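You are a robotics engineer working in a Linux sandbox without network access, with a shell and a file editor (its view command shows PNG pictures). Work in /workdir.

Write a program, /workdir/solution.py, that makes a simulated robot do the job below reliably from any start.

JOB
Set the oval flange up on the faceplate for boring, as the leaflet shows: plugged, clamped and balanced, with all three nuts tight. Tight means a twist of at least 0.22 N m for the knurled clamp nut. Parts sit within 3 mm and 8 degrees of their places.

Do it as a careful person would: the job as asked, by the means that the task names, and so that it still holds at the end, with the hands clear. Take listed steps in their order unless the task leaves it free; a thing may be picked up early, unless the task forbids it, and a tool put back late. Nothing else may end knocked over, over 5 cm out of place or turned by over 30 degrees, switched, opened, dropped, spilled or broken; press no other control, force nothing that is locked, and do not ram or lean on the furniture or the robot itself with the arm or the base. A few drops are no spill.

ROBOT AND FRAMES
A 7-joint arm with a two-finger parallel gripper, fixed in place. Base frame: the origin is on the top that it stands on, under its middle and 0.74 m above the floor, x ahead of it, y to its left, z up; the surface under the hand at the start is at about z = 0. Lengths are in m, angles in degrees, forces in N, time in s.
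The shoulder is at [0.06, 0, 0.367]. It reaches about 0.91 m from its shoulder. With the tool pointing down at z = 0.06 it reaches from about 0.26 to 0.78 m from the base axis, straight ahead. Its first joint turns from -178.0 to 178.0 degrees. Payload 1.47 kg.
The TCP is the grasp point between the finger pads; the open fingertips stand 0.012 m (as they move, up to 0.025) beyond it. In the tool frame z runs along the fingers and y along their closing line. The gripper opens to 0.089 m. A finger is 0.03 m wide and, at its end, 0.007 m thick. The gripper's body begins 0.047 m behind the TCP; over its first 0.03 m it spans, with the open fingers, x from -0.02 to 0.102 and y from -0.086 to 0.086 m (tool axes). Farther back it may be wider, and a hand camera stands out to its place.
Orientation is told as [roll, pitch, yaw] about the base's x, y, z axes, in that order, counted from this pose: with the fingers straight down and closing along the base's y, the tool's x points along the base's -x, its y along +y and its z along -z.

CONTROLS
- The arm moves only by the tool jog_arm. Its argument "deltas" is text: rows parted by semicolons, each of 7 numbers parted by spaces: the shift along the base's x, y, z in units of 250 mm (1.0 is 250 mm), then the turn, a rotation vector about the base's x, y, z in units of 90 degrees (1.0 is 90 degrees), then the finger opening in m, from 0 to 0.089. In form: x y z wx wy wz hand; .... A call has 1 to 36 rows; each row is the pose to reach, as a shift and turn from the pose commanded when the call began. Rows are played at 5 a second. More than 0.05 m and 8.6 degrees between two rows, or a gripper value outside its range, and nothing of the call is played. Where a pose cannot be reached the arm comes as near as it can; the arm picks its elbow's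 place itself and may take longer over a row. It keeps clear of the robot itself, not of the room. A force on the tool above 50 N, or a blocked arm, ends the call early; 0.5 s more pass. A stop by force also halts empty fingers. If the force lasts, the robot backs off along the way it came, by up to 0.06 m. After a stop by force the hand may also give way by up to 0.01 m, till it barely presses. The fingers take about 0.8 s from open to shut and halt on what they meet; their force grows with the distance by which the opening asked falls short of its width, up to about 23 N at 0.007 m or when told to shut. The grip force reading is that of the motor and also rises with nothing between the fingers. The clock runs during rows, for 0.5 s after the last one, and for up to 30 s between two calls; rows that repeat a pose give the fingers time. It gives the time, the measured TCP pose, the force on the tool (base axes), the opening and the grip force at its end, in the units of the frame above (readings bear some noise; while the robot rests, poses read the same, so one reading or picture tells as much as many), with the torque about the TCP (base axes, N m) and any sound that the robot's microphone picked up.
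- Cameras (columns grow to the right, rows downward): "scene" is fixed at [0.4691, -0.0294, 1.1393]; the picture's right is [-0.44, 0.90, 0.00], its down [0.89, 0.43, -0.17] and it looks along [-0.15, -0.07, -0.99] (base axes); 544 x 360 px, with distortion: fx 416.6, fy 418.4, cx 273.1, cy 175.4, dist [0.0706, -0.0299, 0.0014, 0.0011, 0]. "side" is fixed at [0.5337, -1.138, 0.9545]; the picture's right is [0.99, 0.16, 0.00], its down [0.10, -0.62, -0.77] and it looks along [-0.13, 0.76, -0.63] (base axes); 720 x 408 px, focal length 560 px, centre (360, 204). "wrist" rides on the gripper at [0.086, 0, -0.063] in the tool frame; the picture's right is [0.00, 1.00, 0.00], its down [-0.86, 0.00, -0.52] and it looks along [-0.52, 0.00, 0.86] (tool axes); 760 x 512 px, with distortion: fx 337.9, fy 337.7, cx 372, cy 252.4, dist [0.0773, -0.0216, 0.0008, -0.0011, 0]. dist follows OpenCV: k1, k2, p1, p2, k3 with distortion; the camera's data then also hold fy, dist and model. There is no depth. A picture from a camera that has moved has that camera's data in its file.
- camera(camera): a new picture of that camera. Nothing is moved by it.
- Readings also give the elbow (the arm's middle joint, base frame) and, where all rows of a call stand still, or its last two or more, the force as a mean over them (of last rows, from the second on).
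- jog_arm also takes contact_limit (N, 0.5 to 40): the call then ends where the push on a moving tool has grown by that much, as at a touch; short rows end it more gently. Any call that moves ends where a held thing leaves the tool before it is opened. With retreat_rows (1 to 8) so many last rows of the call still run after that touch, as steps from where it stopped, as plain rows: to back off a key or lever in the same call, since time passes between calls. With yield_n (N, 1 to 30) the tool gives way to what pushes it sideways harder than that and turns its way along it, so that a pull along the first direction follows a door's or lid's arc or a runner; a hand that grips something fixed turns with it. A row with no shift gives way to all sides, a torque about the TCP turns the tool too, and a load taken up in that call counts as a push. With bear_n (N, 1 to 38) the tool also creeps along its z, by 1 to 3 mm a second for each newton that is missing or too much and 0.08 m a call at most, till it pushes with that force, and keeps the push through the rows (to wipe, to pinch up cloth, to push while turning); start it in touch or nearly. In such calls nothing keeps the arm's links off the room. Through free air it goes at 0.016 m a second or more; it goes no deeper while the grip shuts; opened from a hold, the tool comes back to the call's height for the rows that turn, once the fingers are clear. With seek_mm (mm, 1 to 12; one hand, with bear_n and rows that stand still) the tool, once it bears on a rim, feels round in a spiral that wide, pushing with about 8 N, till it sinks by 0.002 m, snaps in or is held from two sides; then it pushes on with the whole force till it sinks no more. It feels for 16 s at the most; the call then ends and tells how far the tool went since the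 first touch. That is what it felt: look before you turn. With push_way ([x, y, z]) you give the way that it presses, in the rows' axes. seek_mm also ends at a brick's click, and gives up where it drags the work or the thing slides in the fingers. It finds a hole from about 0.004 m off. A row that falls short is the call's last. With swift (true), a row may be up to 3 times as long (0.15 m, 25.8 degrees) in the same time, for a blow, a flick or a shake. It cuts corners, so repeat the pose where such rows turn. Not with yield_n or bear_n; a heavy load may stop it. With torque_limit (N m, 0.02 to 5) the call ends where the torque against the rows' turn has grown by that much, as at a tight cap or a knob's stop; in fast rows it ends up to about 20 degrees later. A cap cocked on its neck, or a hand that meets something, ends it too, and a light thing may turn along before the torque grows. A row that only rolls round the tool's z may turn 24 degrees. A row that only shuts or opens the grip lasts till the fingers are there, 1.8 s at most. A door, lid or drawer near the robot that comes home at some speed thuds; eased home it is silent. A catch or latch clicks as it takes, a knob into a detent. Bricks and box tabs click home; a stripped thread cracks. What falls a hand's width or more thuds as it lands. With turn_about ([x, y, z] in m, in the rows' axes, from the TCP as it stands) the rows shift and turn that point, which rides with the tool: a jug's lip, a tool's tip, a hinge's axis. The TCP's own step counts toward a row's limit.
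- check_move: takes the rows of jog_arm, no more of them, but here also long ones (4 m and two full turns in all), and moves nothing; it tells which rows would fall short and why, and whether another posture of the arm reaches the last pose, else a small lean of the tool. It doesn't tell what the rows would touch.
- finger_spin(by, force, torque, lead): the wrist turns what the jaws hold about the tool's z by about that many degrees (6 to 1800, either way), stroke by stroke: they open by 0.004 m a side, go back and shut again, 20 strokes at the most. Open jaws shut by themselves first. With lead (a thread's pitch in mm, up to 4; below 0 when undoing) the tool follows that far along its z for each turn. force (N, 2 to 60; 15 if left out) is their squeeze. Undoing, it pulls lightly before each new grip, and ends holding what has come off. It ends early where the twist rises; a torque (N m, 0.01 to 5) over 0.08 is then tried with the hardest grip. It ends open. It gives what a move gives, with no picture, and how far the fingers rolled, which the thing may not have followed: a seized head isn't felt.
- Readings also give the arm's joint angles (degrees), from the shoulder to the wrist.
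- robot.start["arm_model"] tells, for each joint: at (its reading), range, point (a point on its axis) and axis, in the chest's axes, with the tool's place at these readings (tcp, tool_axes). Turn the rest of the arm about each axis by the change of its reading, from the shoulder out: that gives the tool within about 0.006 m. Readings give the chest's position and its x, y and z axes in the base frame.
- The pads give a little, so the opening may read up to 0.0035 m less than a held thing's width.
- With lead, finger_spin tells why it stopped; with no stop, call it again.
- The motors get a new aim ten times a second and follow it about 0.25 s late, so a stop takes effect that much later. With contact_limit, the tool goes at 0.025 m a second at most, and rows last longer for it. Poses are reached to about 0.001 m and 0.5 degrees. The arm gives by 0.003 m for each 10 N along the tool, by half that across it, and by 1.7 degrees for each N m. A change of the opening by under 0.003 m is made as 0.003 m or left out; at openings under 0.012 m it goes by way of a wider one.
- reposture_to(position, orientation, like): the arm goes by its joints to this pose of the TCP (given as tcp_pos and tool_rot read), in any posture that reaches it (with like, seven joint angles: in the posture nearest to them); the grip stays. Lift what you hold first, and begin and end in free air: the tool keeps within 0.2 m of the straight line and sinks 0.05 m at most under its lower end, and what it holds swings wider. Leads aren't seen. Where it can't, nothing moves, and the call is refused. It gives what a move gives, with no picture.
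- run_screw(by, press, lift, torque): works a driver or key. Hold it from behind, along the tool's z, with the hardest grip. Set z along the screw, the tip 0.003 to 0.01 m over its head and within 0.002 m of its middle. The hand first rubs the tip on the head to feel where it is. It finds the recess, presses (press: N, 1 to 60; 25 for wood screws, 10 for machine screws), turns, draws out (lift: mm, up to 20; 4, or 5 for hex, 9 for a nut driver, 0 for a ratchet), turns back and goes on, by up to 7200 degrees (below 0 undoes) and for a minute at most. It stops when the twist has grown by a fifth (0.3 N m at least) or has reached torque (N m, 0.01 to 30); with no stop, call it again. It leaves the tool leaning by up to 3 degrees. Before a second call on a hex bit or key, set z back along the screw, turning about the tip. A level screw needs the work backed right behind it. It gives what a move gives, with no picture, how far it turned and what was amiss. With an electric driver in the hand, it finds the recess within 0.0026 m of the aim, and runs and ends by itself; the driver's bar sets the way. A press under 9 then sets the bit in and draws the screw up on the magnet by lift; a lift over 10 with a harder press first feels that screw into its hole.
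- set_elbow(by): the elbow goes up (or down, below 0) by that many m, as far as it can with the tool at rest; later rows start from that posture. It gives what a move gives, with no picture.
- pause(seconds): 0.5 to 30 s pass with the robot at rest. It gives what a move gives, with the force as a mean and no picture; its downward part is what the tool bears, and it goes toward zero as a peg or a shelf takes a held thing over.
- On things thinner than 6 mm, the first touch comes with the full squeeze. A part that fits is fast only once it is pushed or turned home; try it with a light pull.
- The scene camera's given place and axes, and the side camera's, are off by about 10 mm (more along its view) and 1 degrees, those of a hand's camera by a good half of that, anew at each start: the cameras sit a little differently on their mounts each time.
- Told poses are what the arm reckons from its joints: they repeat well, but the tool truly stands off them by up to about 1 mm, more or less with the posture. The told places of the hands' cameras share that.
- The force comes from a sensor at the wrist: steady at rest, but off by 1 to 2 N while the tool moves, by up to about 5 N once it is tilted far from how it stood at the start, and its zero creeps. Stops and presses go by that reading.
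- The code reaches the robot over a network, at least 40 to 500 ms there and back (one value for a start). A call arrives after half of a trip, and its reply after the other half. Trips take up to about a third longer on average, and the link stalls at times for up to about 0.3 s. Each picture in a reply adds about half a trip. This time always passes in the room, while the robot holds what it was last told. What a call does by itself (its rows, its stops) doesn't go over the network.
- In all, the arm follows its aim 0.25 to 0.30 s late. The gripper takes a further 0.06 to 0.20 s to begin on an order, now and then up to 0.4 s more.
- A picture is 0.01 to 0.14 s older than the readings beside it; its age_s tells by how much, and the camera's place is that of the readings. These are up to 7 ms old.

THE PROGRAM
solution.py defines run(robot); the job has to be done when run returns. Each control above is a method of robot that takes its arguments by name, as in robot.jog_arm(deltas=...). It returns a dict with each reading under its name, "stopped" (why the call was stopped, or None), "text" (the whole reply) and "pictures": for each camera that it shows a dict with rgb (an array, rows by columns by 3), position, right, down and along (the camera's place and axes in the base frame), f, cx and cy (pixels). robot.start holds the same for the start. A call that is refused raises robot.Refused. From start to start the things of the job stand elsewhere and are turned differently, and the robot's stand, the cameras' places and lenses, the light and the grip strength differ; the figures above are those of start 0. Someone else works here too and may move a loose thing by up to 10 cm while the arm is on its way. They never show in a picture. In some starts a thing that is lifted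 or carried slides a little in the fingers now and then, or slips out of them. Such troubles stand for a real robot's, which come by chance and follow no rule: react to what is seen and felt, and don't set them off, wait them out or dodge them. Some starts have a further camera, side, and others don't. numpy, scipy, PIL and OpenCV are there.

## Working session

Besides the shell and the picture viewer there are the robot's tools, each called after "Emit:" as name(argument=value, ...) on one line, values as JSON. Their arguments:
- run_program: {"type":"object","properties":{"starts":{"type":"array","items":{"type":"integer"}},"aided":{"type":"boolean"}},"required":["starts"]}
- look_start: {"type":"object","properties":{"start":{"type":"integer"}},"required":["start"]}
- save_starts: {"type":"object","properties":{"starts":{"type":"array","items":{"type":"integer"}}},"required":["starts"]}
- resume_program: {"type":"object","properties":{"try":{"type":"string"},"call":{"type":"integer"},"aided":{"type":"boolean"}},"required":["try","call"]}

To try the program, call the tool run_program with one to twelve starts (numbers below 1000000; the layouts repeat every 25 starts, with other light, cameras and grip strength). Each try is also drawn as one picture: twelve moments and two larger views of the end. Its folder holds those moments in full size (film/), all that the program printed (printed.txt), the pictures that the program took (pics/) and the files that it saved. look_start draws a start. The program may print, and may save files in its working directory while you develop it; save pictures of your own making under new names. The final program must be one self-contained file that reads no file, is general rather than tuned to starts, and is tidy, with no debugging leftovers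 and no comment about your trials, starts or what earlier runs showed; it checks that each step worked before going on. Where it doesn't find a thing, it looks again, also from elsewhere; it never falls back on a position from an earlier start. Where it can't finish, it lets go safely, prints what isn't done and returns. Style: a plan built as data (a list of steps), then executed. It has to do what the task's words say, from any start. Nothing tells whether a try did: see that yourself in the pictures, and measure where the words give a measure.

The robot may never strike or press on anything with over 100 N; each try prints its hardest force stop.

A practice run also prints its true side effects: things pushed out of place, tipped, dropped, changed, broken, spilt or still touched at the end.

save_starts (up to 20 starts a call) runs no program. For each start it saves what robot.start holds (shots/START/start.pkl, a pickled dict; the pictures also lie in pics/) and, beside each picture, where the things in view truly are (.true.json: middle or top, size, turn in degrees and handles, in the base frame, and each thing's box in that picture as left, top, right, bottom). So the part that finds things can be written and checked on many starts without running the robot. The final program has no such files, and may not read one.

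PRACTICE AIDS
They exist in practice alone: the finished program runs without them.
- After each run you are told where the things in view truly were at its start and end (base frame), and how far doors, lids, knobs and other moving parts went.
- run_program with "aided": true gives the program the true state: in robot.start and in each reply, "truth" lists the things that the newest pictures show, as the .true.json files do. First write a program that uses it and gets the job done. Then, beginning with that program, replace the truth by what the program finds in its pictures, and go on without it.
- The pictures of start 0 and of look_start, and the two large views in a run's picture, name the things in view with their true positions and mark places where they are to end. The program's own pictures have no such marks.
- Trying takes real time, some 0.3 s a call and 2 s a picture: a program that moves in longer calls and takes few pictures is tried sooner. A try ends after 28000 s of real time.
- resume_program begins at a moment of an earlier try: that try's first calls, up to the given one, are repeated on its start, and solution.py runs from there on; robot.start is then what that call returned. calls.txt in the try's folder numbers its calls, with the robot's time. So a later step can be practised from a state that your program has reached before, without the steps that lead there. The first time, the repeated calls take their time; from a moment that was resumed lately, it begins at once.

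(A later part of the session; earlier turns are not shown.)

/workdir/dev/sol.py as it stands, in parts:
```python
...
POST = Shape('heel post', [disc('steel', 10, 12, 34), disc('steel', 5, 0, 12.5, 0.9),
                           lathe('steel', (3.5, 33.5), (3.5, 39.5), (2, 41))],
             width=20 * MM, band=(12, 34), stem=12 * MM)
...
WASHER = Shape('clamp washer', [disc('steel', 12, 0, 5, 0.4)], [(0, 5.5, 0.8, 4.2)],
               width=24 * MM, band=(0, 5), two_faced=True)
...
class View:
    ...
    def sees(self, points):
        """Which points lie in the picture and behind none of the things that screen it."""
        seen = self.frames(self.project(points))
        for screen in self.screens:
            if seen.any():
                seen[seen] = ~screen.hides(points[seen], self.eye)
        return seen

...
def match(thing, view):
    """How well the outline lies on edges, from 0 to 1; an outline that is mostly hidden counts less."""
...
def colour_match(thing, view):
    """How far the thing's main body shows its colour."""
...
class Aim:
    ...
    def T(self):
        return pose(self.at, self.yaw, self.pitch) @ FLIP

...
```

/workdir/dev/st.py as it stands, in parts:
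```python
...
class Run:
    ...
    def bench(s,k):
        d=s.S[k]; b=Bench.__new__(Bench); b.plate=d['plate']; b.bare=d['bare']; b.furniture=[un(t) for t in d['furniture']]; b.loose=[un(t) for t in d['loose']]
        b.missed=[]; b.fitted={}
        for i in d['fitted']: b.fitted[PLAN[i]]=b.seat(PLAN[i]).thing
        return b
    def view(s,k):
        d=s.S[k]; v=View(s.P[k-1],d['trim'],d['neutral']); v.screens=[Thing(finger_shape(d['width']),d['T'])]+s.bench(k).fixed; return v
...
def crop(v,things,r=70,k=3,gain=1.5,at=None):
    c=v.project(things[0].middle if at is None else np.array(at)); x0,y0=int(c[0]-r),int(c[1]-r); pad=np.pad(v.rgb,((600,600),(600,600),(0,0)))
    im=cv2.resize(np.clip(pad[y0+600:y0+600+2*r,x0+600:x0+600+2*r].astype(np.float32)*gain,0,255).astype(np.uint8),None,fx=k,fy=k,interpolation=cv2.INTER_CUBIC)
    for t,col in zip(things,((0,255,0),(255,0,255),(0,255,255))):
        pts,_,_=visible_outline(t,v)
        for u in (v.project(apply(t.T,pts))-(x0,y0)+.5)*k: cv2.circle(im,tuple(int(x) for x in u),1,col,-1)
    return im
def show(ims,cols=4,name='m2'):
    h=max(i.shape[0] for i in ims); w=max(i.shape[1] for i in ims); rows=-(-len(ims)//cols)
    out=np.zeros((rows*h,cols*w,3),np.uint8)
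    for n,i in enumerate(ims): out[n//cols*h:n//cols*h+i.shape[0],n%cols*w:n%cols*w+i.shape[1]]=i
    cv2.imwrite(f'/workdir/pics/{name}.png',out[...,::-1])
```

```bash
cd /workdir/dev; cat src/b_view.py
```

```text
# ---------------------------------------------------------------- pictures

# Each colour as a tolerance and a track through log(red / green), log(green / blue), from shine
# to shade, taken against the faceplate's grey.
COLOURS = {
    'steel': (0.075, [(-0.18, -0.18), (-0.06, -0.08)]),
    'black': (0.075, [(-0.22, -0.27), (-0.05, -0.1)]),
    'copper': (0.08, [(0.3, 0.36), (0.42, 0.5), (0.62, 0.95)]),
    'brass': (0.11, [(-0.15, 0.35), (0.1, 0.55), (0.3, 1.0)]),
    'red': (0.14, [(0.42, 0.0), (0.75, 0.22), (0.88, 0.6)]),
    'green': (0.16, [(-0.35, 0.1), (-0.8, 0.42), (-0.55, 0.68)]),
    'blue': (0.1, [(-0.27, -0.3), (-0.58, -0.47)]),
    'pine': (0.04, [(0.1, 0.21), (0.14, 0.29), (0.2, 0.42)]),
    'bench': (0.06, [(0.14, 0.12), (0.23, 0.26)]),
}
METALS = ('steel', 'copper', 'brass')


class View:
    """A picture with its camera; `trim` takes the told place of the camera to the true one."""

    def __init__(self, picture, trim=np.eye(4), neutral=np.zeros(2)):
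        self.rgb = np.asarray(picture['rgb'])[..., :3]
        self.focal = np.array([picture['f'], picture.get('fy', picture['f'])])
        self.centre = np.array([picture['cx'], picture['cy']])
        self.dist = np.array(picture.get('dist', np.zeros(5)), float)
        self.told = np.eye(4)
        self.told[:3, :3] = Rotation.from_matrix(
            np.array([picture['right'], picture['down'], picture['along']]).T).as_matrix()
        self.told[:3, 3] = picture['position']
        self.T = self.told @ trim
        self.neutral = neutral
        self.screens = []
        self.colour_maps = {}

    @property
    def eye(self):
        return self.T[:3, 3]

    def project(self, points, T=None):
        T = self.T if T is None else T
        local = (np.asarray(points) - T[:3, 3]) @ T[:3, :3]
        x, y = np.moveaxis(local[..., :2] / np.maximum(local[..., 2:], 1e-3), -1, 0)
        k1, k2, p1, p2, k3 = self.dist
        r2 = np.minimum(x * x + y * y, 2.5)
        gain = 1 + r2 * (k1 + r2 * (k2 + r2 * k3))
        bent = np.stack([x * gain + 2 * p1 * x * y + p2 * (r2 + 2 * x * x),
                         y * gain + 2 * p2 * x * y + p1 * (r2 + 2 * y * y)], -1)
        return bent * self.focal + self.centre

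    def frames(self, uv, margin=3):
        height, width = self.rgb.shape[:2]
        return ((uv >= margin) & (uv < np.array([width, height]) - margin)).all(-1)

    def sees(self, points):
        """Which points lie in the picture and behind none of the things that screen it."""
        seen = self.frames(self.project(points))
        for screen in self.screens:
            if seen.any():
                seen[seen] = ~screen.hides(points[seen], self.eye)
        return seen

    def sample(self, image, uv):
        flat = np.clip(uv, -10, 2000).astype(np.float32).reshape(-1, uv.shape[-2], 2)
        return cv2.remap(image, flat, None, cv2.INTER_LINEAR).reshape(uv.shape[:-1] + image.shape[2:])

    def pixel_size(self, point):
        return (point - self.eye) @ self.T[:3, 2] / self.focal[0]

    @cached_property
    def grey(self):
        return cv2.GaussianBlur(np.float32(self.rgb).mean(2), (0, 0), 0.7)

    @cached_property
    def slopes(self):
        """Gradients of brightness and of two colour differences, relative to the local brightness."""
        red, green, blue = cv2.split(np.float32(self.rgb))
        layers = [self.grey] + [cv2.GaussianBlur(layer, (0, 0), 1.1) for layer in
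                                (1.2 * (red - blue), 2.0 * green - red - blue)]
        layers = cv2.merge(layers)
        level = cv2.GaussianBlur(self.grey, (0, 0), 3)[..., None] + 30
        return [cv2.Sobel(layers, cv2.CV_32F, dx, 1 - dx, scale=1 / 8) / level for dx in (1, 0)]

    @cached_property
    def grain(self):
        """The gradient that noise and texture alone give."""
        gx, gy = self.slopes
        return float(np.sqrt(np.median((gx * gx + gy * gy).sum(2)))) + 0.002

    @cached_property
    def edges(self):
        """Each pixel's edge direction as a doubled angle; its length nears 1 on a clear edge."""
        gx, gy = self.slopes
        power = (gx * gx + gy * gy).sum(2) + (2 * self.grain) ** 2
        return cv2.merge([(gx * gx - gy * gy).sum(2) / power, 2 * (gx * gy).sum(2) / power])

    @cached_property
    def chroma(self):
        red, green, blue = cv2.split(np.log(cv2.GaussianBlur(np.float32(self.rgb), (0, 0), 1.0) + 6))
        return cv2.merge([red - green, green - blue])

    def colour_map(self, colour):
        """How like that colour each pixel is, from 0 to 1.

        Glare passes for any metal. Black is no brighter than its surroundings, and takes on their tint in the shade.
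        """
        tolerance, track = COLOURS[colour]
        chart = np.ones((512, 512), np.uint8)
        cv2.polylines(chart, [(256 + 200 * (track + self.neutral)).astype(np.int32)], False, 0)
        chart = np.exp(-(cv2.distanceTransform(chart, cv2.DIST_L2, 5) / 200 / tolerance) ** 2)
        if colour == 'black':
            around = cv2.resize(cv2.medianBlur(np.uint8(self.grey[4::8, 4::8]), 15), self.grey.shape[::-1])
            tone = self.grey / (around + np.float32(1))
            chroma = self.chroma - 0.1 * np.clip(3 * (0.95 - tone), 0, 1)[..., None]
            return self.sample(chart, 256 + 200 * chroma) * np.clip(2 * (1.6 - tone), 0.1, 1)
        glare = (self.rgb[..., 0] > 245) * np.float32(0.6 * (colour in METALS))
        return np.maximum(self.sample(chart, 256 + 200 * self.chroma), glare)

    def likeness(self, colour, uv):
        if colour not in self.colour_maps:
            self.colour_maps[colour] = np.uint8(255 * self.colour_map(colour))
        return self.sample(self.colour_maps[colour], uv) / np.float32(255)

    def without(self, things):
        """The view without all that lies in line with these things; swollen and drawn near, they screen it."""
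        view = copy(self)
        view.screens = self.screens + [Thing(thing.shape, zoom(self.eye, 0.3) @ zoom(thing.middle, 1.2) @ thing.T)
                                       for thing in things]
        return view

    def agreement(self, uv, normals):
        """How well the picture has edges at these pixels that lie across these normals."""
        doubled = np.stack([normals[..., 0] ** 2 - normals[..., 1] ** 2, 2 * normals.prod(-1)], -1)
        return (self.sample(self.edges, uv) * doubled).sum(-1)

    def normals(self, points, across, along):
        """The picture's normals of edges that run along `along`, pointing the way of `across`."""
        uv = self.project(points)
        tangent = self.project(points + 1e-4 * along) - uv
        normal = tangent[:, ::-1] * (1, -1) / (np.linalg.norm(tangent, axis=1, keepdims=True) + 1e-12)
        return normal * np.sign(((self.project(points + 1e-4 * across) - uv) * normal).sum(1, keepdims=True))


def crest(response, offsets, least, reach):
    """Per row, the offset of the strongest peak near zero, and whether there is one."""
    inner = response[:, 1:-1]
    peaks = (inner >= response[:, :-2]) & (inner > response[:, 2:]) & (inner > least)
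    best = (peaks * inner * np.exp(-(offsets[1:-1] / reach) ** 2)).argmax(1)
    rows = np.arange(len(best))
    before, here, after = (response[rows, best + k] for k in range(3))
    fine = 0.5 * (before - after) / np.minimum(before - 2 * here + after, -1e-9)
    return offsets[best + 1] + np.clip(fine, -1, 1) * (offsets[1] - offsets[0]), peaks.any(1)


def edge_lines(thing, view):
    """A thing's edges as lines through points of its own frame, each with its body.

    They are the silhouettes and the mouths of the bores; a post, whose sides mirror the bench, adds its near rim.
    """
    shape, eye = thing.shape, apply(inverse(thing.T), view.eye)
    for solid in shape.solids:
        order = cv2.convexHull(np.float32(view.project(apply(thing.T, solid.corners))), returnPoints=False)[:, 0]
        yield solid, solid.corners[np.r_[order, order[0]]]
    for x, radius, low, high in shape.bores:
        for z, side in ((high, 1), (low, -1)):
            ray = eye - np.array([x, 0, z]) * MM
            if side * ray[2] > 0.3 * np.linalg.norm(ray):
                mouth = at_height(circle(radius, x, 24), z)[np.r_[:24, 0]] * MM
                yield min(shape.solids, key=lambda s: (mouth @ s.planes[:, :3].T + s.planes[:, 3]).max()), mouth
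    if shape is POST and 14 < heading((eye[2] - 34 * MM, np.hypot(*eye[:2]))) < 42:
        yield shape.solids[0], MM * np.array([10 * towards(heading(eye) + a) + 33.5 * UP for a in range(-80, 81, 10)])


def outline(thing, view, count=110):
    """The visible edges of a thing: points in its own frame, and their normals in the picture."""
    eye = apply(inverse(thing.T), view.eye)
    owners, lines = zip(*edge_lines(thing, view))
    runs = [np.diff(view.project(apply(thing.T, line)), axis=0) for line in lines]
    lengths = [np.r_[0, np.linalg.norm(run, axis=1).cumsum()] + 1e-9 * np.arange(len(run) + 1) for run in runs]
    spacing = max(sum(length[-1] for length in lengths) / count, 1.0)
    points, normals = [], []
    for owner, line, run, length in zip(owners, lines, runs, lengths):
        stations = np.arange(spacing / 2, length[-1], spacing)
        index = np.searchsorted(length, stations) - 1
        span = np.diff(length)[index, None]
        here = line[index] + (line[index + 1] - line[index]) * (stations[:, None] - length[index, None]) / span
        free = np.ones(len(here), bool)
        for solid in thing.shape.solids:
            if solid is not owner and len(here):
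                free &= ~solid.blocks(here, eye)
        points.append(here[free])
        normals.append((run[index, ::-1] * (1, -1) / span)[free])
    return np.vstack(points), np.vstack(normals)


def visible_outline(thing, view):
    """The part of the outline that the view shows, and what share of the whole that is."""
    points, normals = outline(thing, view)
    seen = view.sees(apply(thing.T, points))
    return points[seen], normals[seen], seen.sum() / max(len(seen), 1)


def match(thing, view):
    """How well the outline lies on edges, from 0 to 1; an outline that is mostly hidden counts less."""
    points, normals, share = visible_outline(thing, view)
    if len(points) < 8:
        return 0.0
    agreement = view.agreement(view.project(apply(thing.T, points)), normals)
    return float(agreement.mean() * min(1, share / 0.6))


def slide(thing, view, reach, axes=np.eye(3)[:2]):
    """The thing, shifted along two axes by up to `reach` to where its outline matches best."""
    points, normals, share = visible_outline(thing, view)
    if len(points) < 8:
        return Thing(thing.shape, thing.T)
    points = apply(thing.T, points)
    uv = view.project(points)
    rates = np.array([view.project(points + axis * MM) - uv for axis in axes]) / MM
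    steps = np.linspace(-reach, reach, 2 * int(min(reach / view.pixel_size(thing.middle) / 1.3, 14) + 1) + 1)
    shifts = np.stack(np.meshgrid(steps, steps), -1).reshape(-1, 2)
    scores = view.agreement(uv + np.tensordot(shifts, rates, 1), normals).mean(1) * min(1, share / 0.6)
    best = scores.argmax()
    return Thing(thing.shape, pose(shifts[best] @ axes) @ thing.T, float(scores[best]))


def refine(thing, views, play, frame=np.eye(4), reaches=(3.0, 2.0, 1.3)):
    """Fits a thing's outline to the edges of some views.

    `play` tells how far it may be off: three shifts in mm and three turns in degrees, along the
    axes of `frame` and about the thing's middle.
    """
    scale = np.r_[np.array(play[:3]) * MM, np.radians(play[3:])]
    pivot = frame.copy()
    pivot[:3, 3] = thing.middle
    local = inverse(pivot) @ thing.T
    state = np.zeros(6)
    for reach in reaches:
        now = Thing(thing.shape, pivot @ nudge(state * scale) @ local)
        moved = [pivot @ nudge((state + 0.01 * unit) * scale) @ local for unit in np.eye(6)]
        rates, gaps = [np.zeros((0, 6))], [np.zeros(0)]
        for view in views:
            points, normals, _ = visible_outline(now, view)
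            if len(points) < 8:
                continue
            uv = view.project(apply(now.T, points))
            offsets = np.arange(-reach - 0.5, reach + 0.6, 0.5)
            line = uv[:, None] + offsets[:, None] * normals[:, None]
            gx, gy = (view.sample(slope, line) for slope in view.slopes)
            steepness = np.linalg.norm(gx * normals[:, :1, None] + gy * normals[:, 1:, None], axis=2)
            gap, found = crest(steepness, offsets, 2 * view.grain, reach)
            rate = [((view.project(apply(T, points)) - uv) * normals).sum(1) / 0.01 for T in moved]
            rates.append(np.array(rate).T[found])
            gaps.append(gap[found])
        rates, gaps, step = np.vstack(rates), np.concatenate(gaps), np.zeros(6)
        for softness in (reach, reach / 2, 0.5):
            weighted = rates.T * 0.3 / (1 + ((gaps - rates @ step) / softness) ** 2)
            step = np.linalg.solve(weighted @ rates + np.eye(6), weighted @ gaps - state)
        state = state + step
    result = Thing(thing.shape, pivot @ nudge(state * scale) @ local)
    result.score = float(np.mean([match(result, view) for view in views]))
    return result


# ---------------------------------------------------------------- the faceplate

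def level_grid(xs, ys, z):
    return np.stack(np.broadcast_arrays(xs[None], ys[:, None], z), -1)


def spot_faceplate(view, near=(0.35, 0.0), reach=0.7):
    """A score and the rough pose of the faceplate, from the pattern of its dark slots and holes."""
    span = np.arange(-reach, reach, 2.5 * MM)
    grid = level_grid(near[0] + span, near[1] + span, FACE_HEIGHT)
    flat = np.log(view.sample(view.grey, view.project(grid)) + 15)
    dark = np.minimum(cv2.morphologyEx(flat, cv2.MORPH_BLACKHAT, np.ones((11, 11), np.uint8)), 0.6)
    dark = cv2.GaussianBlur(dark, (0, 0), 1)
    fine = np.zeros((425, 425), np.float32)
    for angle in (180, 125, -125):
        u, v = towards(angle)[:2], towards(angle + 90)[:2]
        corners = np.array([36 * u + 5 * v, 96 * u + 5 * v, 96 * u - 5 * v, 36 * u - 5 * v])
        cv2.fillConvexPoly(fine, (212 + 2 * corners).round().astype(np.int32), 1)
    for x, y, r in ((0, 0, 9), (80, 0, 9), (40, 17, 5), (40, -17, 5), (40, 74, 5), (40, -74, 5)):
        cv2.circle(fine, (212 + 2 * x, 212 + 2 * y), 2 * r, 0.7, -1)
    pattern = cv2.GaussianBlur(cv2.resize(fine, (85, 85), interpolation=cv2.INTER_AREA), (0, 0), 1)
    inside = (np.hypot(*(np.indices(pattern.shape) - 42)) < 41).astype(np.float32)
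    mean, power = (cv2.filter2D(layer, -1, inside / inside.sum()) for layer in (dark, dark * dark))
    spread = np.sqrt((abs(power - mean * mean) + 4e-4) * inside.sum())
    best = (-1.0, None)
    for yaw in range(0, 360, 4):
        turned = cv2.warpAffine(pattern, cv2.getRotationMatrix2D((42, 42), -yaw, 1), (85, 85))
        turned = (turned - turned[inside > 0].mean()) * inside
        _, score, _, (column, row) = cv2.minMaxLoc(cv2.filter2D(dark, -1, turned / np.linalg.norm(turned)) / spread)
        if score > best[0]:
            best = (score, pose(grid[row, column], yaw))
    return best


def find_marks(view, plate, reach):
    """Where the view shows the faceplate's marks: their points, pixels and normals."""
    points = apply(plate, MARKS)
    across = MARKS_ACROSS @ plate[:3, :3].T
    normals = view.normals(points, across, np.cross(UP, across))
    uv = view.project(points)
    offsets = np.arange(-reach - 2, reach + 2.1, 0.25)
    line = uv[:, None] + offsets[:, None] * normals[:, None]
    grey = map_coordinates(view.grey, [line[..., 1], line[..., 0]], order=3, mode='nearest') + 10
    rise = (grey[:, 10:-6] - grey[:, 6:-10]) / grey.mean(1, keepdims=True)
    dip = (grey[:, 14:-2] + grey[:, 2:-14]) / (2 * grey[:, 8:-8]) - 1
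    gap, found = crest(np.where(MARK_IS_LINE[:, None], dip / 0.025, rise / 0.07), offsets[8:-8], 1, 2 * reach)
    found &= view.sees(points + UP * 0.3 * MM)
    return MARKS[found], (uv + gap[:, None] * normals)[found], normals[found]


def locate_faceplate(view, plate, reaches=(3, 1.5), lean=1e-4):
    """The faceplate's pose as this view shows it, and the number of marks that agree with it."""
    for reach in reaches:
        marks, pixels, normals = find_marks(view, plate, reach)

        def misfit(x):
            seen = view.project(apply(plate @ nudge(x), marks))
            return np.r_[((seen - pixels) * normals).sum(1), x / (0.01, 0.01, 0.01, lean, lean, 0.1)]

        fit = least_squares(misfit, np.zeros(6), x_scale=MM, loss='soft_l1', f_scale=0.3, ftol=1e-3)
        plate = plate @ nudge(fit.x)
    return plate, int((abs(fit.fun[:-6]) < 0.6).sum())


def calibrate(views, near):
    """The camera's trim and the faceplate's pose that suit all views best; None if too few show it."""
    sightings = []
    for view in views:
        if view.sees(apply(near, MARKS) + UP * MM).mean() > 0.7:
            _, rough = spot_faceplate(view, near[:2, 3], 0.17)
            for depth in (0, 0.018, -0.018):
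                seen, count = locate_faceplate(view, pose(depth * view.T[:3, 2]) @ rough, (8, 4, 2), lean=0.03)
                if count > 0.55 * len(MARKS):
                    sightings.append((view, seen))
                    break
    if len(sightings) < 4:
        return None
    found = [(view, *find_marks(view, seen, 1.5)) for view, seen in sightings]
    near = sightings[0][1]

    def unpack(x):
        return nudge(x[:6]), pose(x[6:9], np.degrees(x[9]))

    def misfit(x):
        trim, plate = unpack(x)
        gaps = [((view.project(apply(plate, marks), view.told @ trim) - pixels) * normals).sum(1)
                for view, marks, pixels, normals in found]
        return np.r_[0.05 * np.concatenate(gaps), x[:6] / np.repeat([0.1, 0.2], 3), (x[8] - FACE_HEIGHT) / (0.7 * MM)]

    x = least_squares(misfit, np.r_[np.zeros(6), near[:3, 3], np.radians(heading(near[:, 0]))], x_scale=MM).x
    fit = least_squares(misfit, x, x_scale=MM, loss='soft_l1', f_scale=0.05)
    return unpack(fit.x) if np.median(abs(fit.fun)) < 0.05 else None
```

```bash
cd /workdir/dev; cat src/a_shapes.py; cat u10.py
```

```text
"""Sets the oval flange up on the faceplate for boring, in the order of the leaflet.

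The hand camera is calibrated on the faceplate, and the bench is surveyed. Then each step of
PLAN fetches one part, fits it and checks it. Things are found by matching their outlines and
colours to the pictures. Lengths are in m and angles in degrees, but drawings are in mm.
"""
import re
from contextlib import suppress
from copy import copy
from dataclasses import dataclass, field
from functools import cache, cached_property
from itertools import product

import cv2
import numpy as np
from scipy.ndimage import map_coordinates, maximum_filter
from scipy.optimize import least_squares
from scipy.spatial import ConvexHull, cKDTree
from scipy.spatial.transform import Rotation

MM = 0.001


# ---------------------------------------------------------------- poses

def pose(at=(0, 0, 0), yaw=0.0, pitch=0.0):
    """A 4x4 pose: pitched about y, then turned about z, then shifted."""
    (cy, cp), (sy, sp) = np.cos(np.radians((yaw, pitch))), np.sin(np.radians((yaw, pitch)))
    return np.array([[cy * cp, -sy, cy * sp, at[0]], [sy * cp, cy, sy * sp, at[1]], [-sp, 0, cp, at[2]], [0, 0, 0, 1]])


def nudge(six):
    """A 4x4 pose from a shift and a rotation vector in radians."""
    T = np.eye(4)
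    T[:3, :3] = cv2.Rodrigues(np.array(six[3:], float))[0]
    T[:3, 3] = six[:3]
    return T


def zoom(centre, factor):
    return pose(centre) @ np.diag([factor, factor, factor, 1]) @ pose(-centre)


def apply(T, points):
    return np.asarray(points) @ T[:3, :3].T + T[:3, 3]


def inverse(T):
    return np.linalg.inv(T)


def heading(vector):
    return np.degrees(np.arctan2(vector[1], vector[0]))


def towards(angle):
    return np.array([np.cos(np.radians(angle)), np.sin(np.radians(angle)), 0.0])


def wrap(angle, period=360):
    return (angle + period / 2) % period - period / 2


def apart(a, b):
    """The distance between two points, seen from above."""
    return np.hypot(a[0] - b[0], a[1] - b[1])


UP = np.array([0.0, 0.0, 1.0])


# ---------------------------------------------------------------- shapes

class Solid:
    """A convex body of one colour, given by its corners."""

    def __init__(self, corners, colour=None):
        self.corners = np.asarray(corners, float) * MM
        self.colour = colour
        self.hull = ConvexHull(self.corners)
        self.planes = np.unique(self.hull.equations.round(6), axis=0)

    def blocks(self, points, eye):
        """Which of the points this body hides from the eye."""
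        normals, offsets = self.planes[:, :3].T, self.planes[:, 3]
        depth = -(points @ normals + offsets + 0.2 * MM)
        slope = (eye - points) @ normals
        cut = depth / np.where(slope == 0, 1e-12, slope)
        return np.where(slope < 0, cut, 0).max(1) < np.where(slope >= 0, cut, 1).min(1)

    def skin(self, spacing):
        """Points spread over the surface, about that far apart."""
        points = [self.corners]
        for a, b, c in self.corners[self.hull.simplices]:
            n = int(max(np.linalg.norm(b - a), np.linalg.norm(c - a), np.linalg.norm(c - b)) / spacing) + 1
            i, j = np.triu_indices(n + 1)
            points.append(a + np.outer(i / n, b - a) + np.outer(1 - j / n, c - a))
        points = np.vstack(points)
        return points[np.unique((points / spacing).round(), axis=0, return_index=True)[1]]


def circle(radius, x=0.0, count=40):
    angles = np.linspace(0, 2 * np.pi, count, endpoint=False)
    return np.c_[x + radius * np.cos(angles), radius * np.sin(angles)]


def at_height(outline, z):
    return np.c_[outline, np.full(len(outline), z)]


def lathe(colour, *rings):
    """A turned body through rings of (radius, height)."""
    return Solid(np.vstack([at_height(circle(r), z) for r, z in rings]), colour)


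def disc(colour, radius, low, high, chamfer=0.6):
    return lathe(colour, (radius - chamfer, low), (radius, low + chamfer),
                 (radius, high - chamfer), (radius - chamfer, high))


def slab(colour, outline, low, high):
    return Solid(np.vstack([at_height(outline, low), at_height(outline, high)]), colour)


def block(x, y, z, colour=None):
    return Solid([(a, b, c) for a in x for b in y for c in z], colour)


@dataclass(eq=False)
class Shape:
    """A thing as drawn: its bodies, the main one first, and its bores as (x, radius, low, high).

    A part is gripped across `width` on the band between two heights, and has a `stem` that goes
    into a hole. Its look repeats after a turn of `period` (0 if it is round), and `two_faced`
    parts have no wrong side up.
    """
    name: str
    solids: list
    bores: list = field(default_factory=list)
    width: float = 0
    band: tuple = (0, 0)
    stem: float = 0
    period: float = 0
    two_faced: bool = False

    @cached_property
    def corners(self):
        return np.vstack([solid.corners for solid in self.solids])

    @cached_property
    def height(self):
        return self.corners[:, 2].max()

    @cached_property
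    def radius(self):
        return np.hypot(*self.corners[:, :2].T).max()

    @cached_property
    def middle(self):
        return UP * self.height / 2

    @cached_property
    def heart(self):
        """The middle of what has the main body's colour."""
        corners = np.vstack([solid.corners for solid in self.solids if solid.colour == self.solids[0].colour])
        return (corners.min(0) + corners.max(0)) / 2

    @cached_property
    def bulk(self):
        return np.linalg.norm(self.corners - self.middle, axis=1).max()

    @cached_property
    def skin(self):
        spacing = np.clip(self.radius / 35, 2.5 * MM, 8 * MM)
        return np.vstack([solid.skin(spacing) for solid in self.solids])


BUSH = Shape('locating bush', [disc('copper', 13, 12, 22, 0.9), disc('copper', 9, 0, 12.5, 0.9)],
             [(0, 5.4, 1, 21)], width=26 * MM, band=(12, 22), stem=12 * MM)
BUTTON = Shape('rest button', [disc('black', 9, 12, 22), disc('black', 5, 0, 12.5, 0.9)],
               width=18 * MM, band=(12, 22), stem=12 * MM)
FLANGE = Shape('oval flange',
               [slab('steel', np.vstack([circle(15, -40), circle(25), circle(15, 40)]), 0.3, 11.7),
                disc('steel', 16, 11, 28)],
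               [(0, 9, 1, 27), (-40, 5.5, 1, 11), (40, 5.5, 1, 11)], width=32 * MM, band=(12, 28), period=180)
PLUG = Shape('locating plug', [lathe('red', (9, 22.3), (9, 40.5), (7.5, 42)),
                               lathe('steel', (2, 0), (5, 5), (5, 22.8))], width=18 * MM, band=(22, 42), stem=22 * MM)
POST = Shape('heel post', [disc('steel', 10, 12, 34), disc('steel', 5, 0, 12.5, 0.9),
                           lathe('steel', (3.5, 33.5), (3.5, 39.5), (2, 41))],
             width=20 * MM, band=(12, 34), stem=12 * MM)
STRAP = Shape('strap clamp',
              [slab('blue', [(-33, -12), (21, -12), (33, -6), (33, 6), (21, 12), (-33, 12)], 0.2, 9.8)],
              [(7, 5.6, 1, 9), (-23, 4.2, 1, 9)], width=24 * MM, band=(0, 10), period=360, two_faced=True)
LARGE_WEIGHT = Shape('large balance weight', [disc('green', 28, 0, 14)], [(0, 5.5, 1, 13)],
                     width=56 * MM, band=(0, 14), two_faced=True)
SMALL_WEIGHT = Shape('small balance weight', [disc('green', 21, 0, 14)], [(0, 5.5, 1, 13)],
                     width=42 * MM, band=(0, 14), two_faced=True)
WASHER = Shape('clamp washer', [disc('steel', 12, 0, 5, 0.4)], [(0, 5.5, 0.8, 4.2)],
               width=24 * MM, band=(0, 5), two_faced=True)
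NUT = Shape('clamp nut', [disc('brass', 15, 6, 18), disc('brass', 10, 0, 6.5)], [(0, 5.2, 1, 17)],
            width=30 * MM, band=(6, 18))
PARTS = [BUSH, BUTTON, FLANGE, PLUG, POST, STRAP, LARGE_WEIGHT, SMALL_WEIGHT, WASHER, NUT]

LOW_RACK = Shape('low rack', [block((-95, 95), (-22.5, 22.5), (0, 20), 'pine')], period=180)
TALL_RACK = Shape('tall rack', [block((-95, 95), (-22.5, 22.5), (0, 30), 'pine')], period=180)
HOLDER = Shape('washer holder', [block((-70, 70), (-21, 21), (0, 12), 'pine')], period=180)
PEGS = Shape('pegs', [slab(None, circle(4.5, x, 12), 12, 26) for x in (-48, 0, 48)])
PEG_SHOULDER = 20 * MM
SHEET = Shape('leaflet', [Solid([(x, y, z) for x in (-210, 210) for y, z in ((0, 1), (2, 1), (153, 258), (155, 258))])])
PROP = Shape('leaflet prop', [Solid([(x, y, z) for x in (-175, 175) for y, z in ((4, 0), (200, 0), (150, 240))])])
STAND = Shape('robot stand', [block((-140, 135), (-135, 210), (70, 100)), slab(None, circle(110), 0, 70),
                              slab(None, circle(75), 100, 400), slab(None, circle(40) + (-110, 150), 100, 600)])

# The faceplate's frame lies in its face, with x towards the outer bush hole. It stands in the middle of
# the bench, which has walls along two sides; these are given as planes in that frame.
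FACE_HEIGHT = 46 * MM
FACEPLATE = Shape('faceplate', [slab('steel', circle(110, count=90), -22, 0)])
BENCH_SIZE = np.array([1.3, 0.8])
WALLS = np.array([[0, -1, 0, 0.42], [1, 0, 0, 0.7]])
STUDS = [(40, 44, 49), (40, -44, 49), (-72, 0, 45)]
STUD_SHAPES = Shape('studs', [slab('steel', circle(5, count=12) + (x, y), 0, top) for x, y, top in STUDS])


def face_marks():
    """The scribed rings and the edges of the slots: points, directions across, and which are lines."""
    points, across, lines = [], [], []
    for radius in (55, 100):
        ring = circle(1, count=90)
        points += list(ring * radius)
        across += list(ring)
        lines += [True] * len(ring)
    for angle in (180, 125, -125):
        u, v = towards(angle)[:2], towards(angle + 90)[:2]
        edges = [(r * u + 5 * side * v, side * v) for r in np.linspace(39, 93, 16) for side in (1, -1)]
        edges += [(r * u + s * v, side * u) for r, side in ((36, -1), (96, 1)) for s in np.linspace(-3, 3, 5)]
        points += [point for point, _ in edges]
        across += [normal for _, normal in edges]
        lines += [False] * len(edges)
    return at_height(np.array(points), 0) * MM, at_height(np.array(across), 0), np.array(lines)


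MARKS, MARKS_ACROSS, MARK_IS_LINE = face_marks()


@dataclass(eq=False)
class Thing:
    """A shape at a place, and how well that matched the picture."""
    shape: Shape
    T: np.ndarray
    score: float = 0.0

    @cached_property
    def middle(self):
        return apply(self.T, self.shape.middle)

    @property
    def band_middle(self):
        return apply(self.T, UP * np.mean(self.shape.band) * MM)

    @property
    def skin(self):
        return apply(self.T, self.shape.skin)

    @property
    def upright(self):
        return self.T[2, 2] > 0.97

    @property
    def standing(self):
        return abs(self.T[2, 2]) > 0.97

    @property
    def landmarks(self):
        """Points just inside the main body."""
        corners = self.shape.solids[0].corners
        return apply(self.T, 0.2 * corners.mean(0) + 0.8 * corners[::len(corners) // 16 or 1])

    def holds(self, points, margin):
        """Which of the points lie within that margin of the thing's bodies, bores included."""
        points = apply(inverse(self.T), points)
        return np.any([(points @ solid.planes[:, :3].T + solid.planes[:, 3]).max(1) < margin
                       for solid in self.shape.solids], axis=0)

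    def overlaps(self, other):
        return (apart(self.middle, other.middle) < self.shape.radius + other.shape.radius + 0.02
                and max(self.holds(other.skin, -MM).mean(), other.holds(self.skin, -MM).mean()) > 0.04)

    def ousts(self, other):
        """Whether the two cannot both lie loose where they seem to."""
        return apart(self.middle, other.middle) < 0.012 or self.overlaps(other)

    def hides(self, points, eye):
        """Which of the points this thing hides from the eye."""
        rays, way = points - eye, self.middle - eye
        nearest = rays * np.clip(rays @ way / (rays * rays).sum(1), 0, 1)[:, None]
        if np.linalg.norm(nearest - way, axis=1).min() > self.shape.bulk:
            return np.zeros(len(points), bool)
        back = inverse(self.T)
        points, eye = apply(back, points), apply(back, eye)
        return np.any([solid.blocks(points, eye) for solid in self.shape.solids], axis=0)


"""replay all searches of a run from its log: usage run"""
from st import *
import re,time
run=sys.argv[1]; R=Run(run); L=open(f'/workdir/runs/{run}/log.txt').read().split('\n'); pics=[]; B=None; lo,hi=int(sys.argv[2]),int(sys.argv[3]); doing=False
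for n,l in enumerate(L):
    m=re.match(r'\s+# \d+ pic (\d+)',l)
    if m: pics.append(int(m[1]))
    if l.startswith('> ') and not l.startswith('> update') and not l.startswith('> search'): pics=[]
    m=re.match(r'> search \[(\S+) (\S+) (\S+)\]',l)
    if m:
        if lo<=n<=hi and pics:
            b=R.bench(pics[0]); t0=time.time()
            if B is not None and len(sys.argv)>4: b.loose=[t for t in B.loose if sum(x.shape is t.shape for x in B.loose)<=b.wanted(t.shape)]
            b.update(Search([R.view(k) for k in pics],np.array([float(x) for x in m.groups()])/1000,.2)); B=b
            sh=lambda t:'%s%.0f%s'%(t.shape.name.split()[-1][:3],t.score*100,'' if t.upright else '*')
            print(n,pics,' '.join(sh(t)+('(%d,%d)'%tuple(t.middle[:2]*1000) if t.shape in(BUTTON,) else '') for t in b.loose if t.shape in (BUTTON,POST,PLUG)),[s.name for s in b.lacking()],'t%.0f'%(time.time()-t0),flush=True)
        pics=[]
```

```bash
cd /workdir/dev; F=../runs/032_start507/log.txt; grep -n "> update\|> search\|> do\|^!" $F | cut -c1-200 | sed -n 44,100p; sed -n 262,325p $F | cut -c1-190 | grep -v check_move
```

```text
423:> search [554.2 115.0 66.4] 2 = None  cpu4
430:> update  = None cla92 cla91 wei91 wei95 was91 was80 was78 nut90 nut88 nut78 lacking ['heel post'] cpu6
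431:> search [380.2 -29.6 66.4] 2 = None  cpu6
439:> update  = None cla92 cla91 wei95 wei95 was77 was76 was71 nut95 nut88 nut87 lacking ['heel post'] cpu6
440:> search [524.8 -203.7 66.4] 2 = None  cpu6
448:> update  = None cla92 cla91 wei95 wei95 was77 was76 was71 nut95 nut88 nut87 lacking ['heel post'] 
449:> search [364.5 392.2 -0.0] 2 = None  
457:> update  = None cla92 cla91 wei95 wei95 was77 was76 was71 nut95 nut88 nut87 lacking ['heel post'] cpu3
458:> search [223.0 194.3 -0.0] 2 = None  cpu3
465:> update  = None cla90 cla86 wei95 wei95 was77 was76 was71 nut95 nut88 nut87 lacking ['heel post'] cpu2
466:> search [491.7 264.8 -0.0] 2 = None  cpu2
473:> update  = None cla90 cla86 wei95 wei95 was77 was76 was71 nut95 nut88 nut80 lacking ['heel post'] cpu5
474:> search [512.8 59.8 -0.0] 2 = None  cpu5
478:> update  = None cla90 cla86 wei95 wei95 was80 was79 was71 nut95 nut88 nut80 lacking ['heel post'] 
479:> search [873.3 -173.8 -0.0] 2 = None  
486:> update  = None cla90 cla86 wei96 wei95 was92 was92 was85 nut89 nut88 nut88 lacking ['heel post'] cpu6
487:> search [647.0 -145.4 -0.0] 2 = None  cpu6
494:> update  = None cla90 cla86 wei96 wei95 was92 was92 was85 nut89 nut88 nut88 lacking ['heel post'] cpu3
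495:> search [208.7 -46.1 -0.0] 2 = None  cpu3
502:> update  = None cla90 cla86 wei95 wei95 was83* was80 was78 nut89 nut88 nut86 lacking ['heel post'] cpu5
503:> search [576.2 -385.7 -0.0] 2 = None  cpu6
510:> update  = None cla90 cla86 wei96 wei95 was83* was80 was78 nut90 nut87 nut86 lacking ['heel post'] cpu3
511:> search [371.2 -251.3 -0.0] 2 = None  cpu3
522:> update  = None cla93 cla90 wei96 wei95 was83* was80 was78 nut90 nut87 nut86 lacking ['heel post'] 
523:> search [364.5 392.2 -0.0] 3 = None  
535:> update  = None cla92 cla91 wei96 wei95 was83* was80 was78 nut90 nut87 nut86 lacking ['heel post'] cpu3
536:> search [223.0 194.3 -0.0] 3 = None  cpu4
546:> update  = None cla90 cla89 wei96 wei95 was83* was80 was78 nut90 nut87 nut86 lacking ['heel post'] cpu4
547:> search [491.7 264.8 -0.0] 3 = None  cpu4
558:> update  = None cla90 cla89 wei96 wei95 was83* was80 was78 nut90 nut87 nut78 lacking ['heel post'] cpu6
559:> search [512.8 59.8 -0.0] 3 = None  cpu6
563:> update  = None cla90 cla89 wei96 wei95 was83* was81 was78 nut90 nut87 nut78 lacking ['heel post'] 
564:> search [873.3 -173.8 -0.0] 3 = None  
574:> update  = None cla90 cla89 wei96 wei95 was92 was91 was83* nut93 nut90 nut87 lacking ['heel post'] cpu7
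575:> search [647.0 -145.4 -0.0] 3 = None  cpu8
585:> update  = None cla90 cla89 wei96 wei95 was92 was91 was83* nut93 nut90 nut87 lacking ['heel post'] cpu4
586:> search [208.7 -46.1 -0.0] 3 = None  cpu4
597:> update  = None cla90 cla89 wei95 wei96 was83* was80 was79 nut91 nut88 nut85 lacking ['heel post'] cpu5
598:> search [576.2 -385.7 -0.0] 3 = None  cpu5
609:> update  = None pos50* cla90 cla89 wei96 wei96 was83* was80 was79 nut90 nut90 nut85 lacking [] cpu4
610:> search [371.2 -251.3 -0.0] 3 = None  cpu4
636:> do second heel post = None  cpu145
659:> do first strap = None  
686:> do second strap = None  
709:> do large weight = None  
732:> do small weight = None  
757:> do first clamp washer = None  cpu3
780:> do second clamp washer = None  cpu4
787:! fetch weight washer Trouble the clamp washer cannot be gripped as it lies
798:> update  = None was83* nut92 nut91 nut90 lacking [] 
799:> search [719.0 -261.8 24.2] = None  
807:! fetch weight washer Trouble the clamp washer cannot be gripped as it lies
818:> update  = None was83* nut92 nut91 nut90 lacking [] 
819:> search [719.0 -261.8 24.2] = None  
827:! fetch weight washer Trouble the clamp washer cannot be gripped as it lies
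838:> update  = None was83* nut92 nut90 nut90 lacking [] 
839:> search [719.0 -261.8 24.2] = None  
  # 171 jog 2  t302 [342.3 -350.9 27.4] F [-0.3 0.1 0.9] w25.5 q -58 34 5 130 -9 16 71 Tz0.01 joints allow a turn about the tool's z of: [160.0, -290.0]
  # 172 jog 3 {'contact_limit': 15} t306 [341.1 -351.1 87.2] F [-0.3 0.3 0.7] w25.5 q -59 24 7 133 -6 24 69 Tz0.00 joints allow a turn about the tool's z of: [150.0, -280.0]
  # 174 jog 6  t308 [347.5 -345.1 173.9] F [-0.3 0.1 0.4] w0.0 q -45 11 -2 132 -15 40 106 Tz0.01 joints allow a turn about the tool's z of: [70.0, -290.0]
  # 175 pic 44
  # 177 jog 15  t312 [338.3 -344.4 174.2] F [-0.2 0.1 0.6] w0.0 q -56 5 5 143 -1 22 1 Tz0.01 joints allow a turn about the tool's z of: [170.0, -180.0]
  # 178 pic 45
  # 180 jog 15  t316 [336.7 -353.9 173.9] F [-0.6 0.4 1.0] w0.0 q -73 11 17 132 11 39 -103 Tz-0.01 joints allow a turn about the tool's z of: [280.0, -120.0]
  # 181 pic 46
> update  = None pos45* cla92 cla91 wei96 wei95 was83 was82 was80 nut91 nut88 nut88 lacking [] cpu2
> search [342.4 -349.7 0.0] = None  cpu3
> put_down = None  cpu3
  # 183 jog 19  t323 [345.7 -346.6 173.6] F [-0.5 0.0 0.6] w0.0 q -48 7 -1 140 -14 26 51 Tz0.02 joints allow a turn about the tool's z of: [130.0, -230.0]
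  # 184 jog 9  t325 [349.8 -344.5 174.5] F [-0.6 -0.1 0.2] w0.0 q -44 11 -3 132 -15 39 106 Tz0.01 joints allow a turn about the tool's z of: [70.0, -290.0]
  # 185 pic 47
  # 187 jog 15  t329 [340.2 -343.3 173.9] F [-0.5 0.2 0.4] w0.0 q -55 5 4 143 -2 22 2 Tz0.02 joints allow a turn about the tool's z of: [170.0, -180.0]
  # 188 pic 48
  # 190 jog 15  t333 [337.5 -353.1 174.3] F [-0.4 0.3 0.5] w0.0 q -71 11 16 132 11 39 -104 Tz0.00 joints allow a turn about the tool's z of: [290.0, -120.0]
  # 191 pic 49
> update  = None cla92 cla91 wei96 wei95 was83 was82 was80 nut90 nut88 nut88 lacking ['heel post'] 
> search [343.6 -349.0 9.8] = None  cpu2
  # 193 jog 24  t340 [359.8 396.9 174.1] F [-0.5 0.2 0.5] w0.0 q -57 -53 104 118 51 58 60 Tz0.02 joints allow a turn about the tool's z of: [120.0, -270.0]
  # 194 pic 50
  # 196 jog 15  t344 [360.4 387.0 174.4] F [-0.4 0.2 0.9] w0.0 q -65 -27 118 130 45 34 -32 Tz0.00 joints allow a turn about the tool's z of: [220.0, -170.0]
  # 197 pic 51
> update  = None cla92 cla90 wei96 wei95 was83 was82 was80 nut90 nut88 nut88 lacking ['heel post'] 
> search [364.5 392.2 -0.0] 2 = None  
  # 199 jog 16  t350 [230.8 187.0 242.2] F [-0.2 0.2 0.5] w0.0 q 12 -52 46 164 28 60 70 Tz0.01 joints allow a turn about the tool's z of: [0.0, -320.0]
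  # 200 pic 52
  # 202 jog 19  t354 [204.0 249.5 232.6] F [-0.6 0.3 0.5] w0.0 q 40 -29 21 158 12 51 -33 Tz0.01 joints allow a turn about the tool's z of: [150.0, -200.0]
  # 203 jog 5  t356 [198.3 263.2 231.0] F [-0.5 0.2 0.3] w0.0 q 44 -25 21 156 6 51 -51 Tz0.01 joints allow a turn about the tool's z of: [170.0, -180.0]
  # 204 pic 53
> update  = None pos54 cla91 cla91 wei96 wei95 was83 was82 was80 nut90 nut88 nut88 lacking [] cpu4
> search [223.0 194.3 -0.0] 2 = None  cpu4
> comb 2 = None  cpu5
> choose second heel post = Grasp(1.3 post([539.4 -44.3 66.4] z[0.0, -0.0, 1.0] y0 s0.54) Aim([539.4 -44.3 84.4] y150 tw155 p0.0) o32)  
  # 206 jog 19  t364 [507.3 -15.6 175.4] F [-0.5 0.8 0.6] w31.8 q -0 10 -2 132 1 38 16 Tz0.01 joints allow a turn about the tool's z of: [160.0, -200.0]
  # 207 jog 3  t366 [540.4 -44.9 169.2] F [-0.6 0.0 0.4] w31.8 q -1 16 -4 125 2 39 23 Tz0.01 joints allow a turn about the tool's z of: [160.0, -240.0]
  # 208 jog 2  t367 [539.7 -44.7 128.8] F [-0.4 0.3 0.3] w31.8 q -1 21 -4 126 3 33 22 Tz0.01 joints allow a turn about the tool's z of: [190.0, -240.0]
  # 209 pic 54
> recognise post([539.4 -44.3 66.4] z[0.0, -0.0, 1.0] y0 s0.54) = None  
! fetch second heel post Trouble the heel post is not where it was
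  # 210 jog 3 {'contact_limit': 15} t370 [540.4 -45.1 189.7] F [-0.8 0.0 0.2] w31.8 q -1 14 -4 124 2 42 23 Tz0.01 joints allow a turn about the tool's z of: [160.0, -240.0]
  # 212 jog 6  t372 [532.6 -43.3 175.1] F [-0.5 -0.2 0.7] w0.0 q -4 10 -1 136 1 24 -1 Tz0.02 joints allow a turn about the tool's z of: [220.0, -220.0]
  # 213 pic 55
  # 215 jog 5  t374 [611.9 -51.6 230.9] F [-0.2 0.5 0.6] w0.0 q -4 25 -2 99 1 61 -0 Tz0.01 joints allow a turn about the tool's z of: [210.0, -210.0]
  # 216 pic 56
  # 218 jog 16  t378 [539.2 -51.6 174.2] F [-0.3 -0.1 0.4] w0.0 q -24 16 14 124 9 41 -101 Tz0.00 joints allow a turn about the tool's z of: [290.0, -120.0]
  # 219 pic 57
> update  = None cla91 cla91 wei95 wei95 was78 was77 was75 nut92 nut90 nut88 lacking ['heel post'] cpu7
> search [539.4 -44.3 66.4] = None  cpu8
```

```bash
cd /workdir/dev; sed -n 494,503p ../runs/032_start507/log.txt | grep pic; sed -n 598,636p ../runs/032_start507/log.txt | grep -v "check_move\|jog" | cut -c1-200; cat > v1.py <<'E'
from st import *
R=Run('032_start507')
ims=[]
b=R.bench(47); post=[t for t in b.loose if t.shape is POST][0]
print(post.middle*1000, post.T[:3,2])
for k in range(44,50):
    v=R.view(k); ims.append(crop(v,[post],r=45,k=4,gain=1.6))
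    print(k, round(match(post,v),2), round(colour_match(post,v),2), v.sees(post.landmarks).mean())
b=R.bench(146); w=[t for t in b.loose if t.shape is WASHER][0]
for k in (146,147,148):
    v=R.view(k); ims.append(crop(v,[w],r=45,k=4,gain=1.6))
    print(k, round(match(w,v),2), round(colour_match(w,v),2), v.sees(w.landmarks).mean())
show(ims,3)
E
python v1.py
```

```text
  # 349 pic 95
  # 352 pic 96
> search [576.2 -385.7 -0.0] 3 = None  cpu5
  # 432 pic 121
  # 435 pic 122
  # 438 pic 123
> update  = None pos50* cla90 cla89 wei96 wei96 was83* was80 was79 nut90 nut90 nut85 lacking [] cpu4
> search [371.2 -251.3 -0.0] 3 = None  cpu4
> comb 3 = None  cpu38
> choose second heel post = Grasp(11.9 post([341.1 -347.9 10.0] z[-0.55, -0.83, 0.01] y-126 s0.50) Aim([331.5 -362.4 29.1] y56 tw110 p-45.0) o32)  cpu3
  # 443 pic 124
> recognise post([341.1 -347.9 10.0] z[-0.55, -0.83, 0.01] y-126 s0.50) = post([342.5 -348.8 9.9] z[-0.46, -0.89, 0.0] y-114 s0.65)  
> fetch second heel post = None post([1.2 0.0 25.8] z[0.7, 0.0, -0.71] y0 s0.00) cpu3
  # 450 pic 125
> measure_hold  = None post([-0.4 0.3 27.8] z[0.7, 0.0, -0.71] y0 s0.96) 
> line_up seat = Aim([442.9 -186.4 74.5] y240 tw266 p44.8) 5.0mm  
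> lower Aim([442.9 -186.4 74.5] y240 tw266 p44.8) 5.0mm 6 = 5.0mm  
  # 454 pic 126
> inspect 1 off [0.1 -0.3 -0.9] tilt0 s0.92
> check second heel post = True  
> do second heel post = None  cpu145
[ 343.55150508 -349.04719856    9.8116698 ] [-0.55746657 -0.83018144  0.0054591 ]
44 0.44 0.69 1.0
45 0.4 0.87 1.0
46 0.47 0.87 1.0
47 0.37 0.7 1.0
48 0.4 0.91 1.0
49 0.42 0.86 1.0
146 0.34 0.82 0.75
147 0.06 0.78 0.75
148 0.36 0.8 0.75
```

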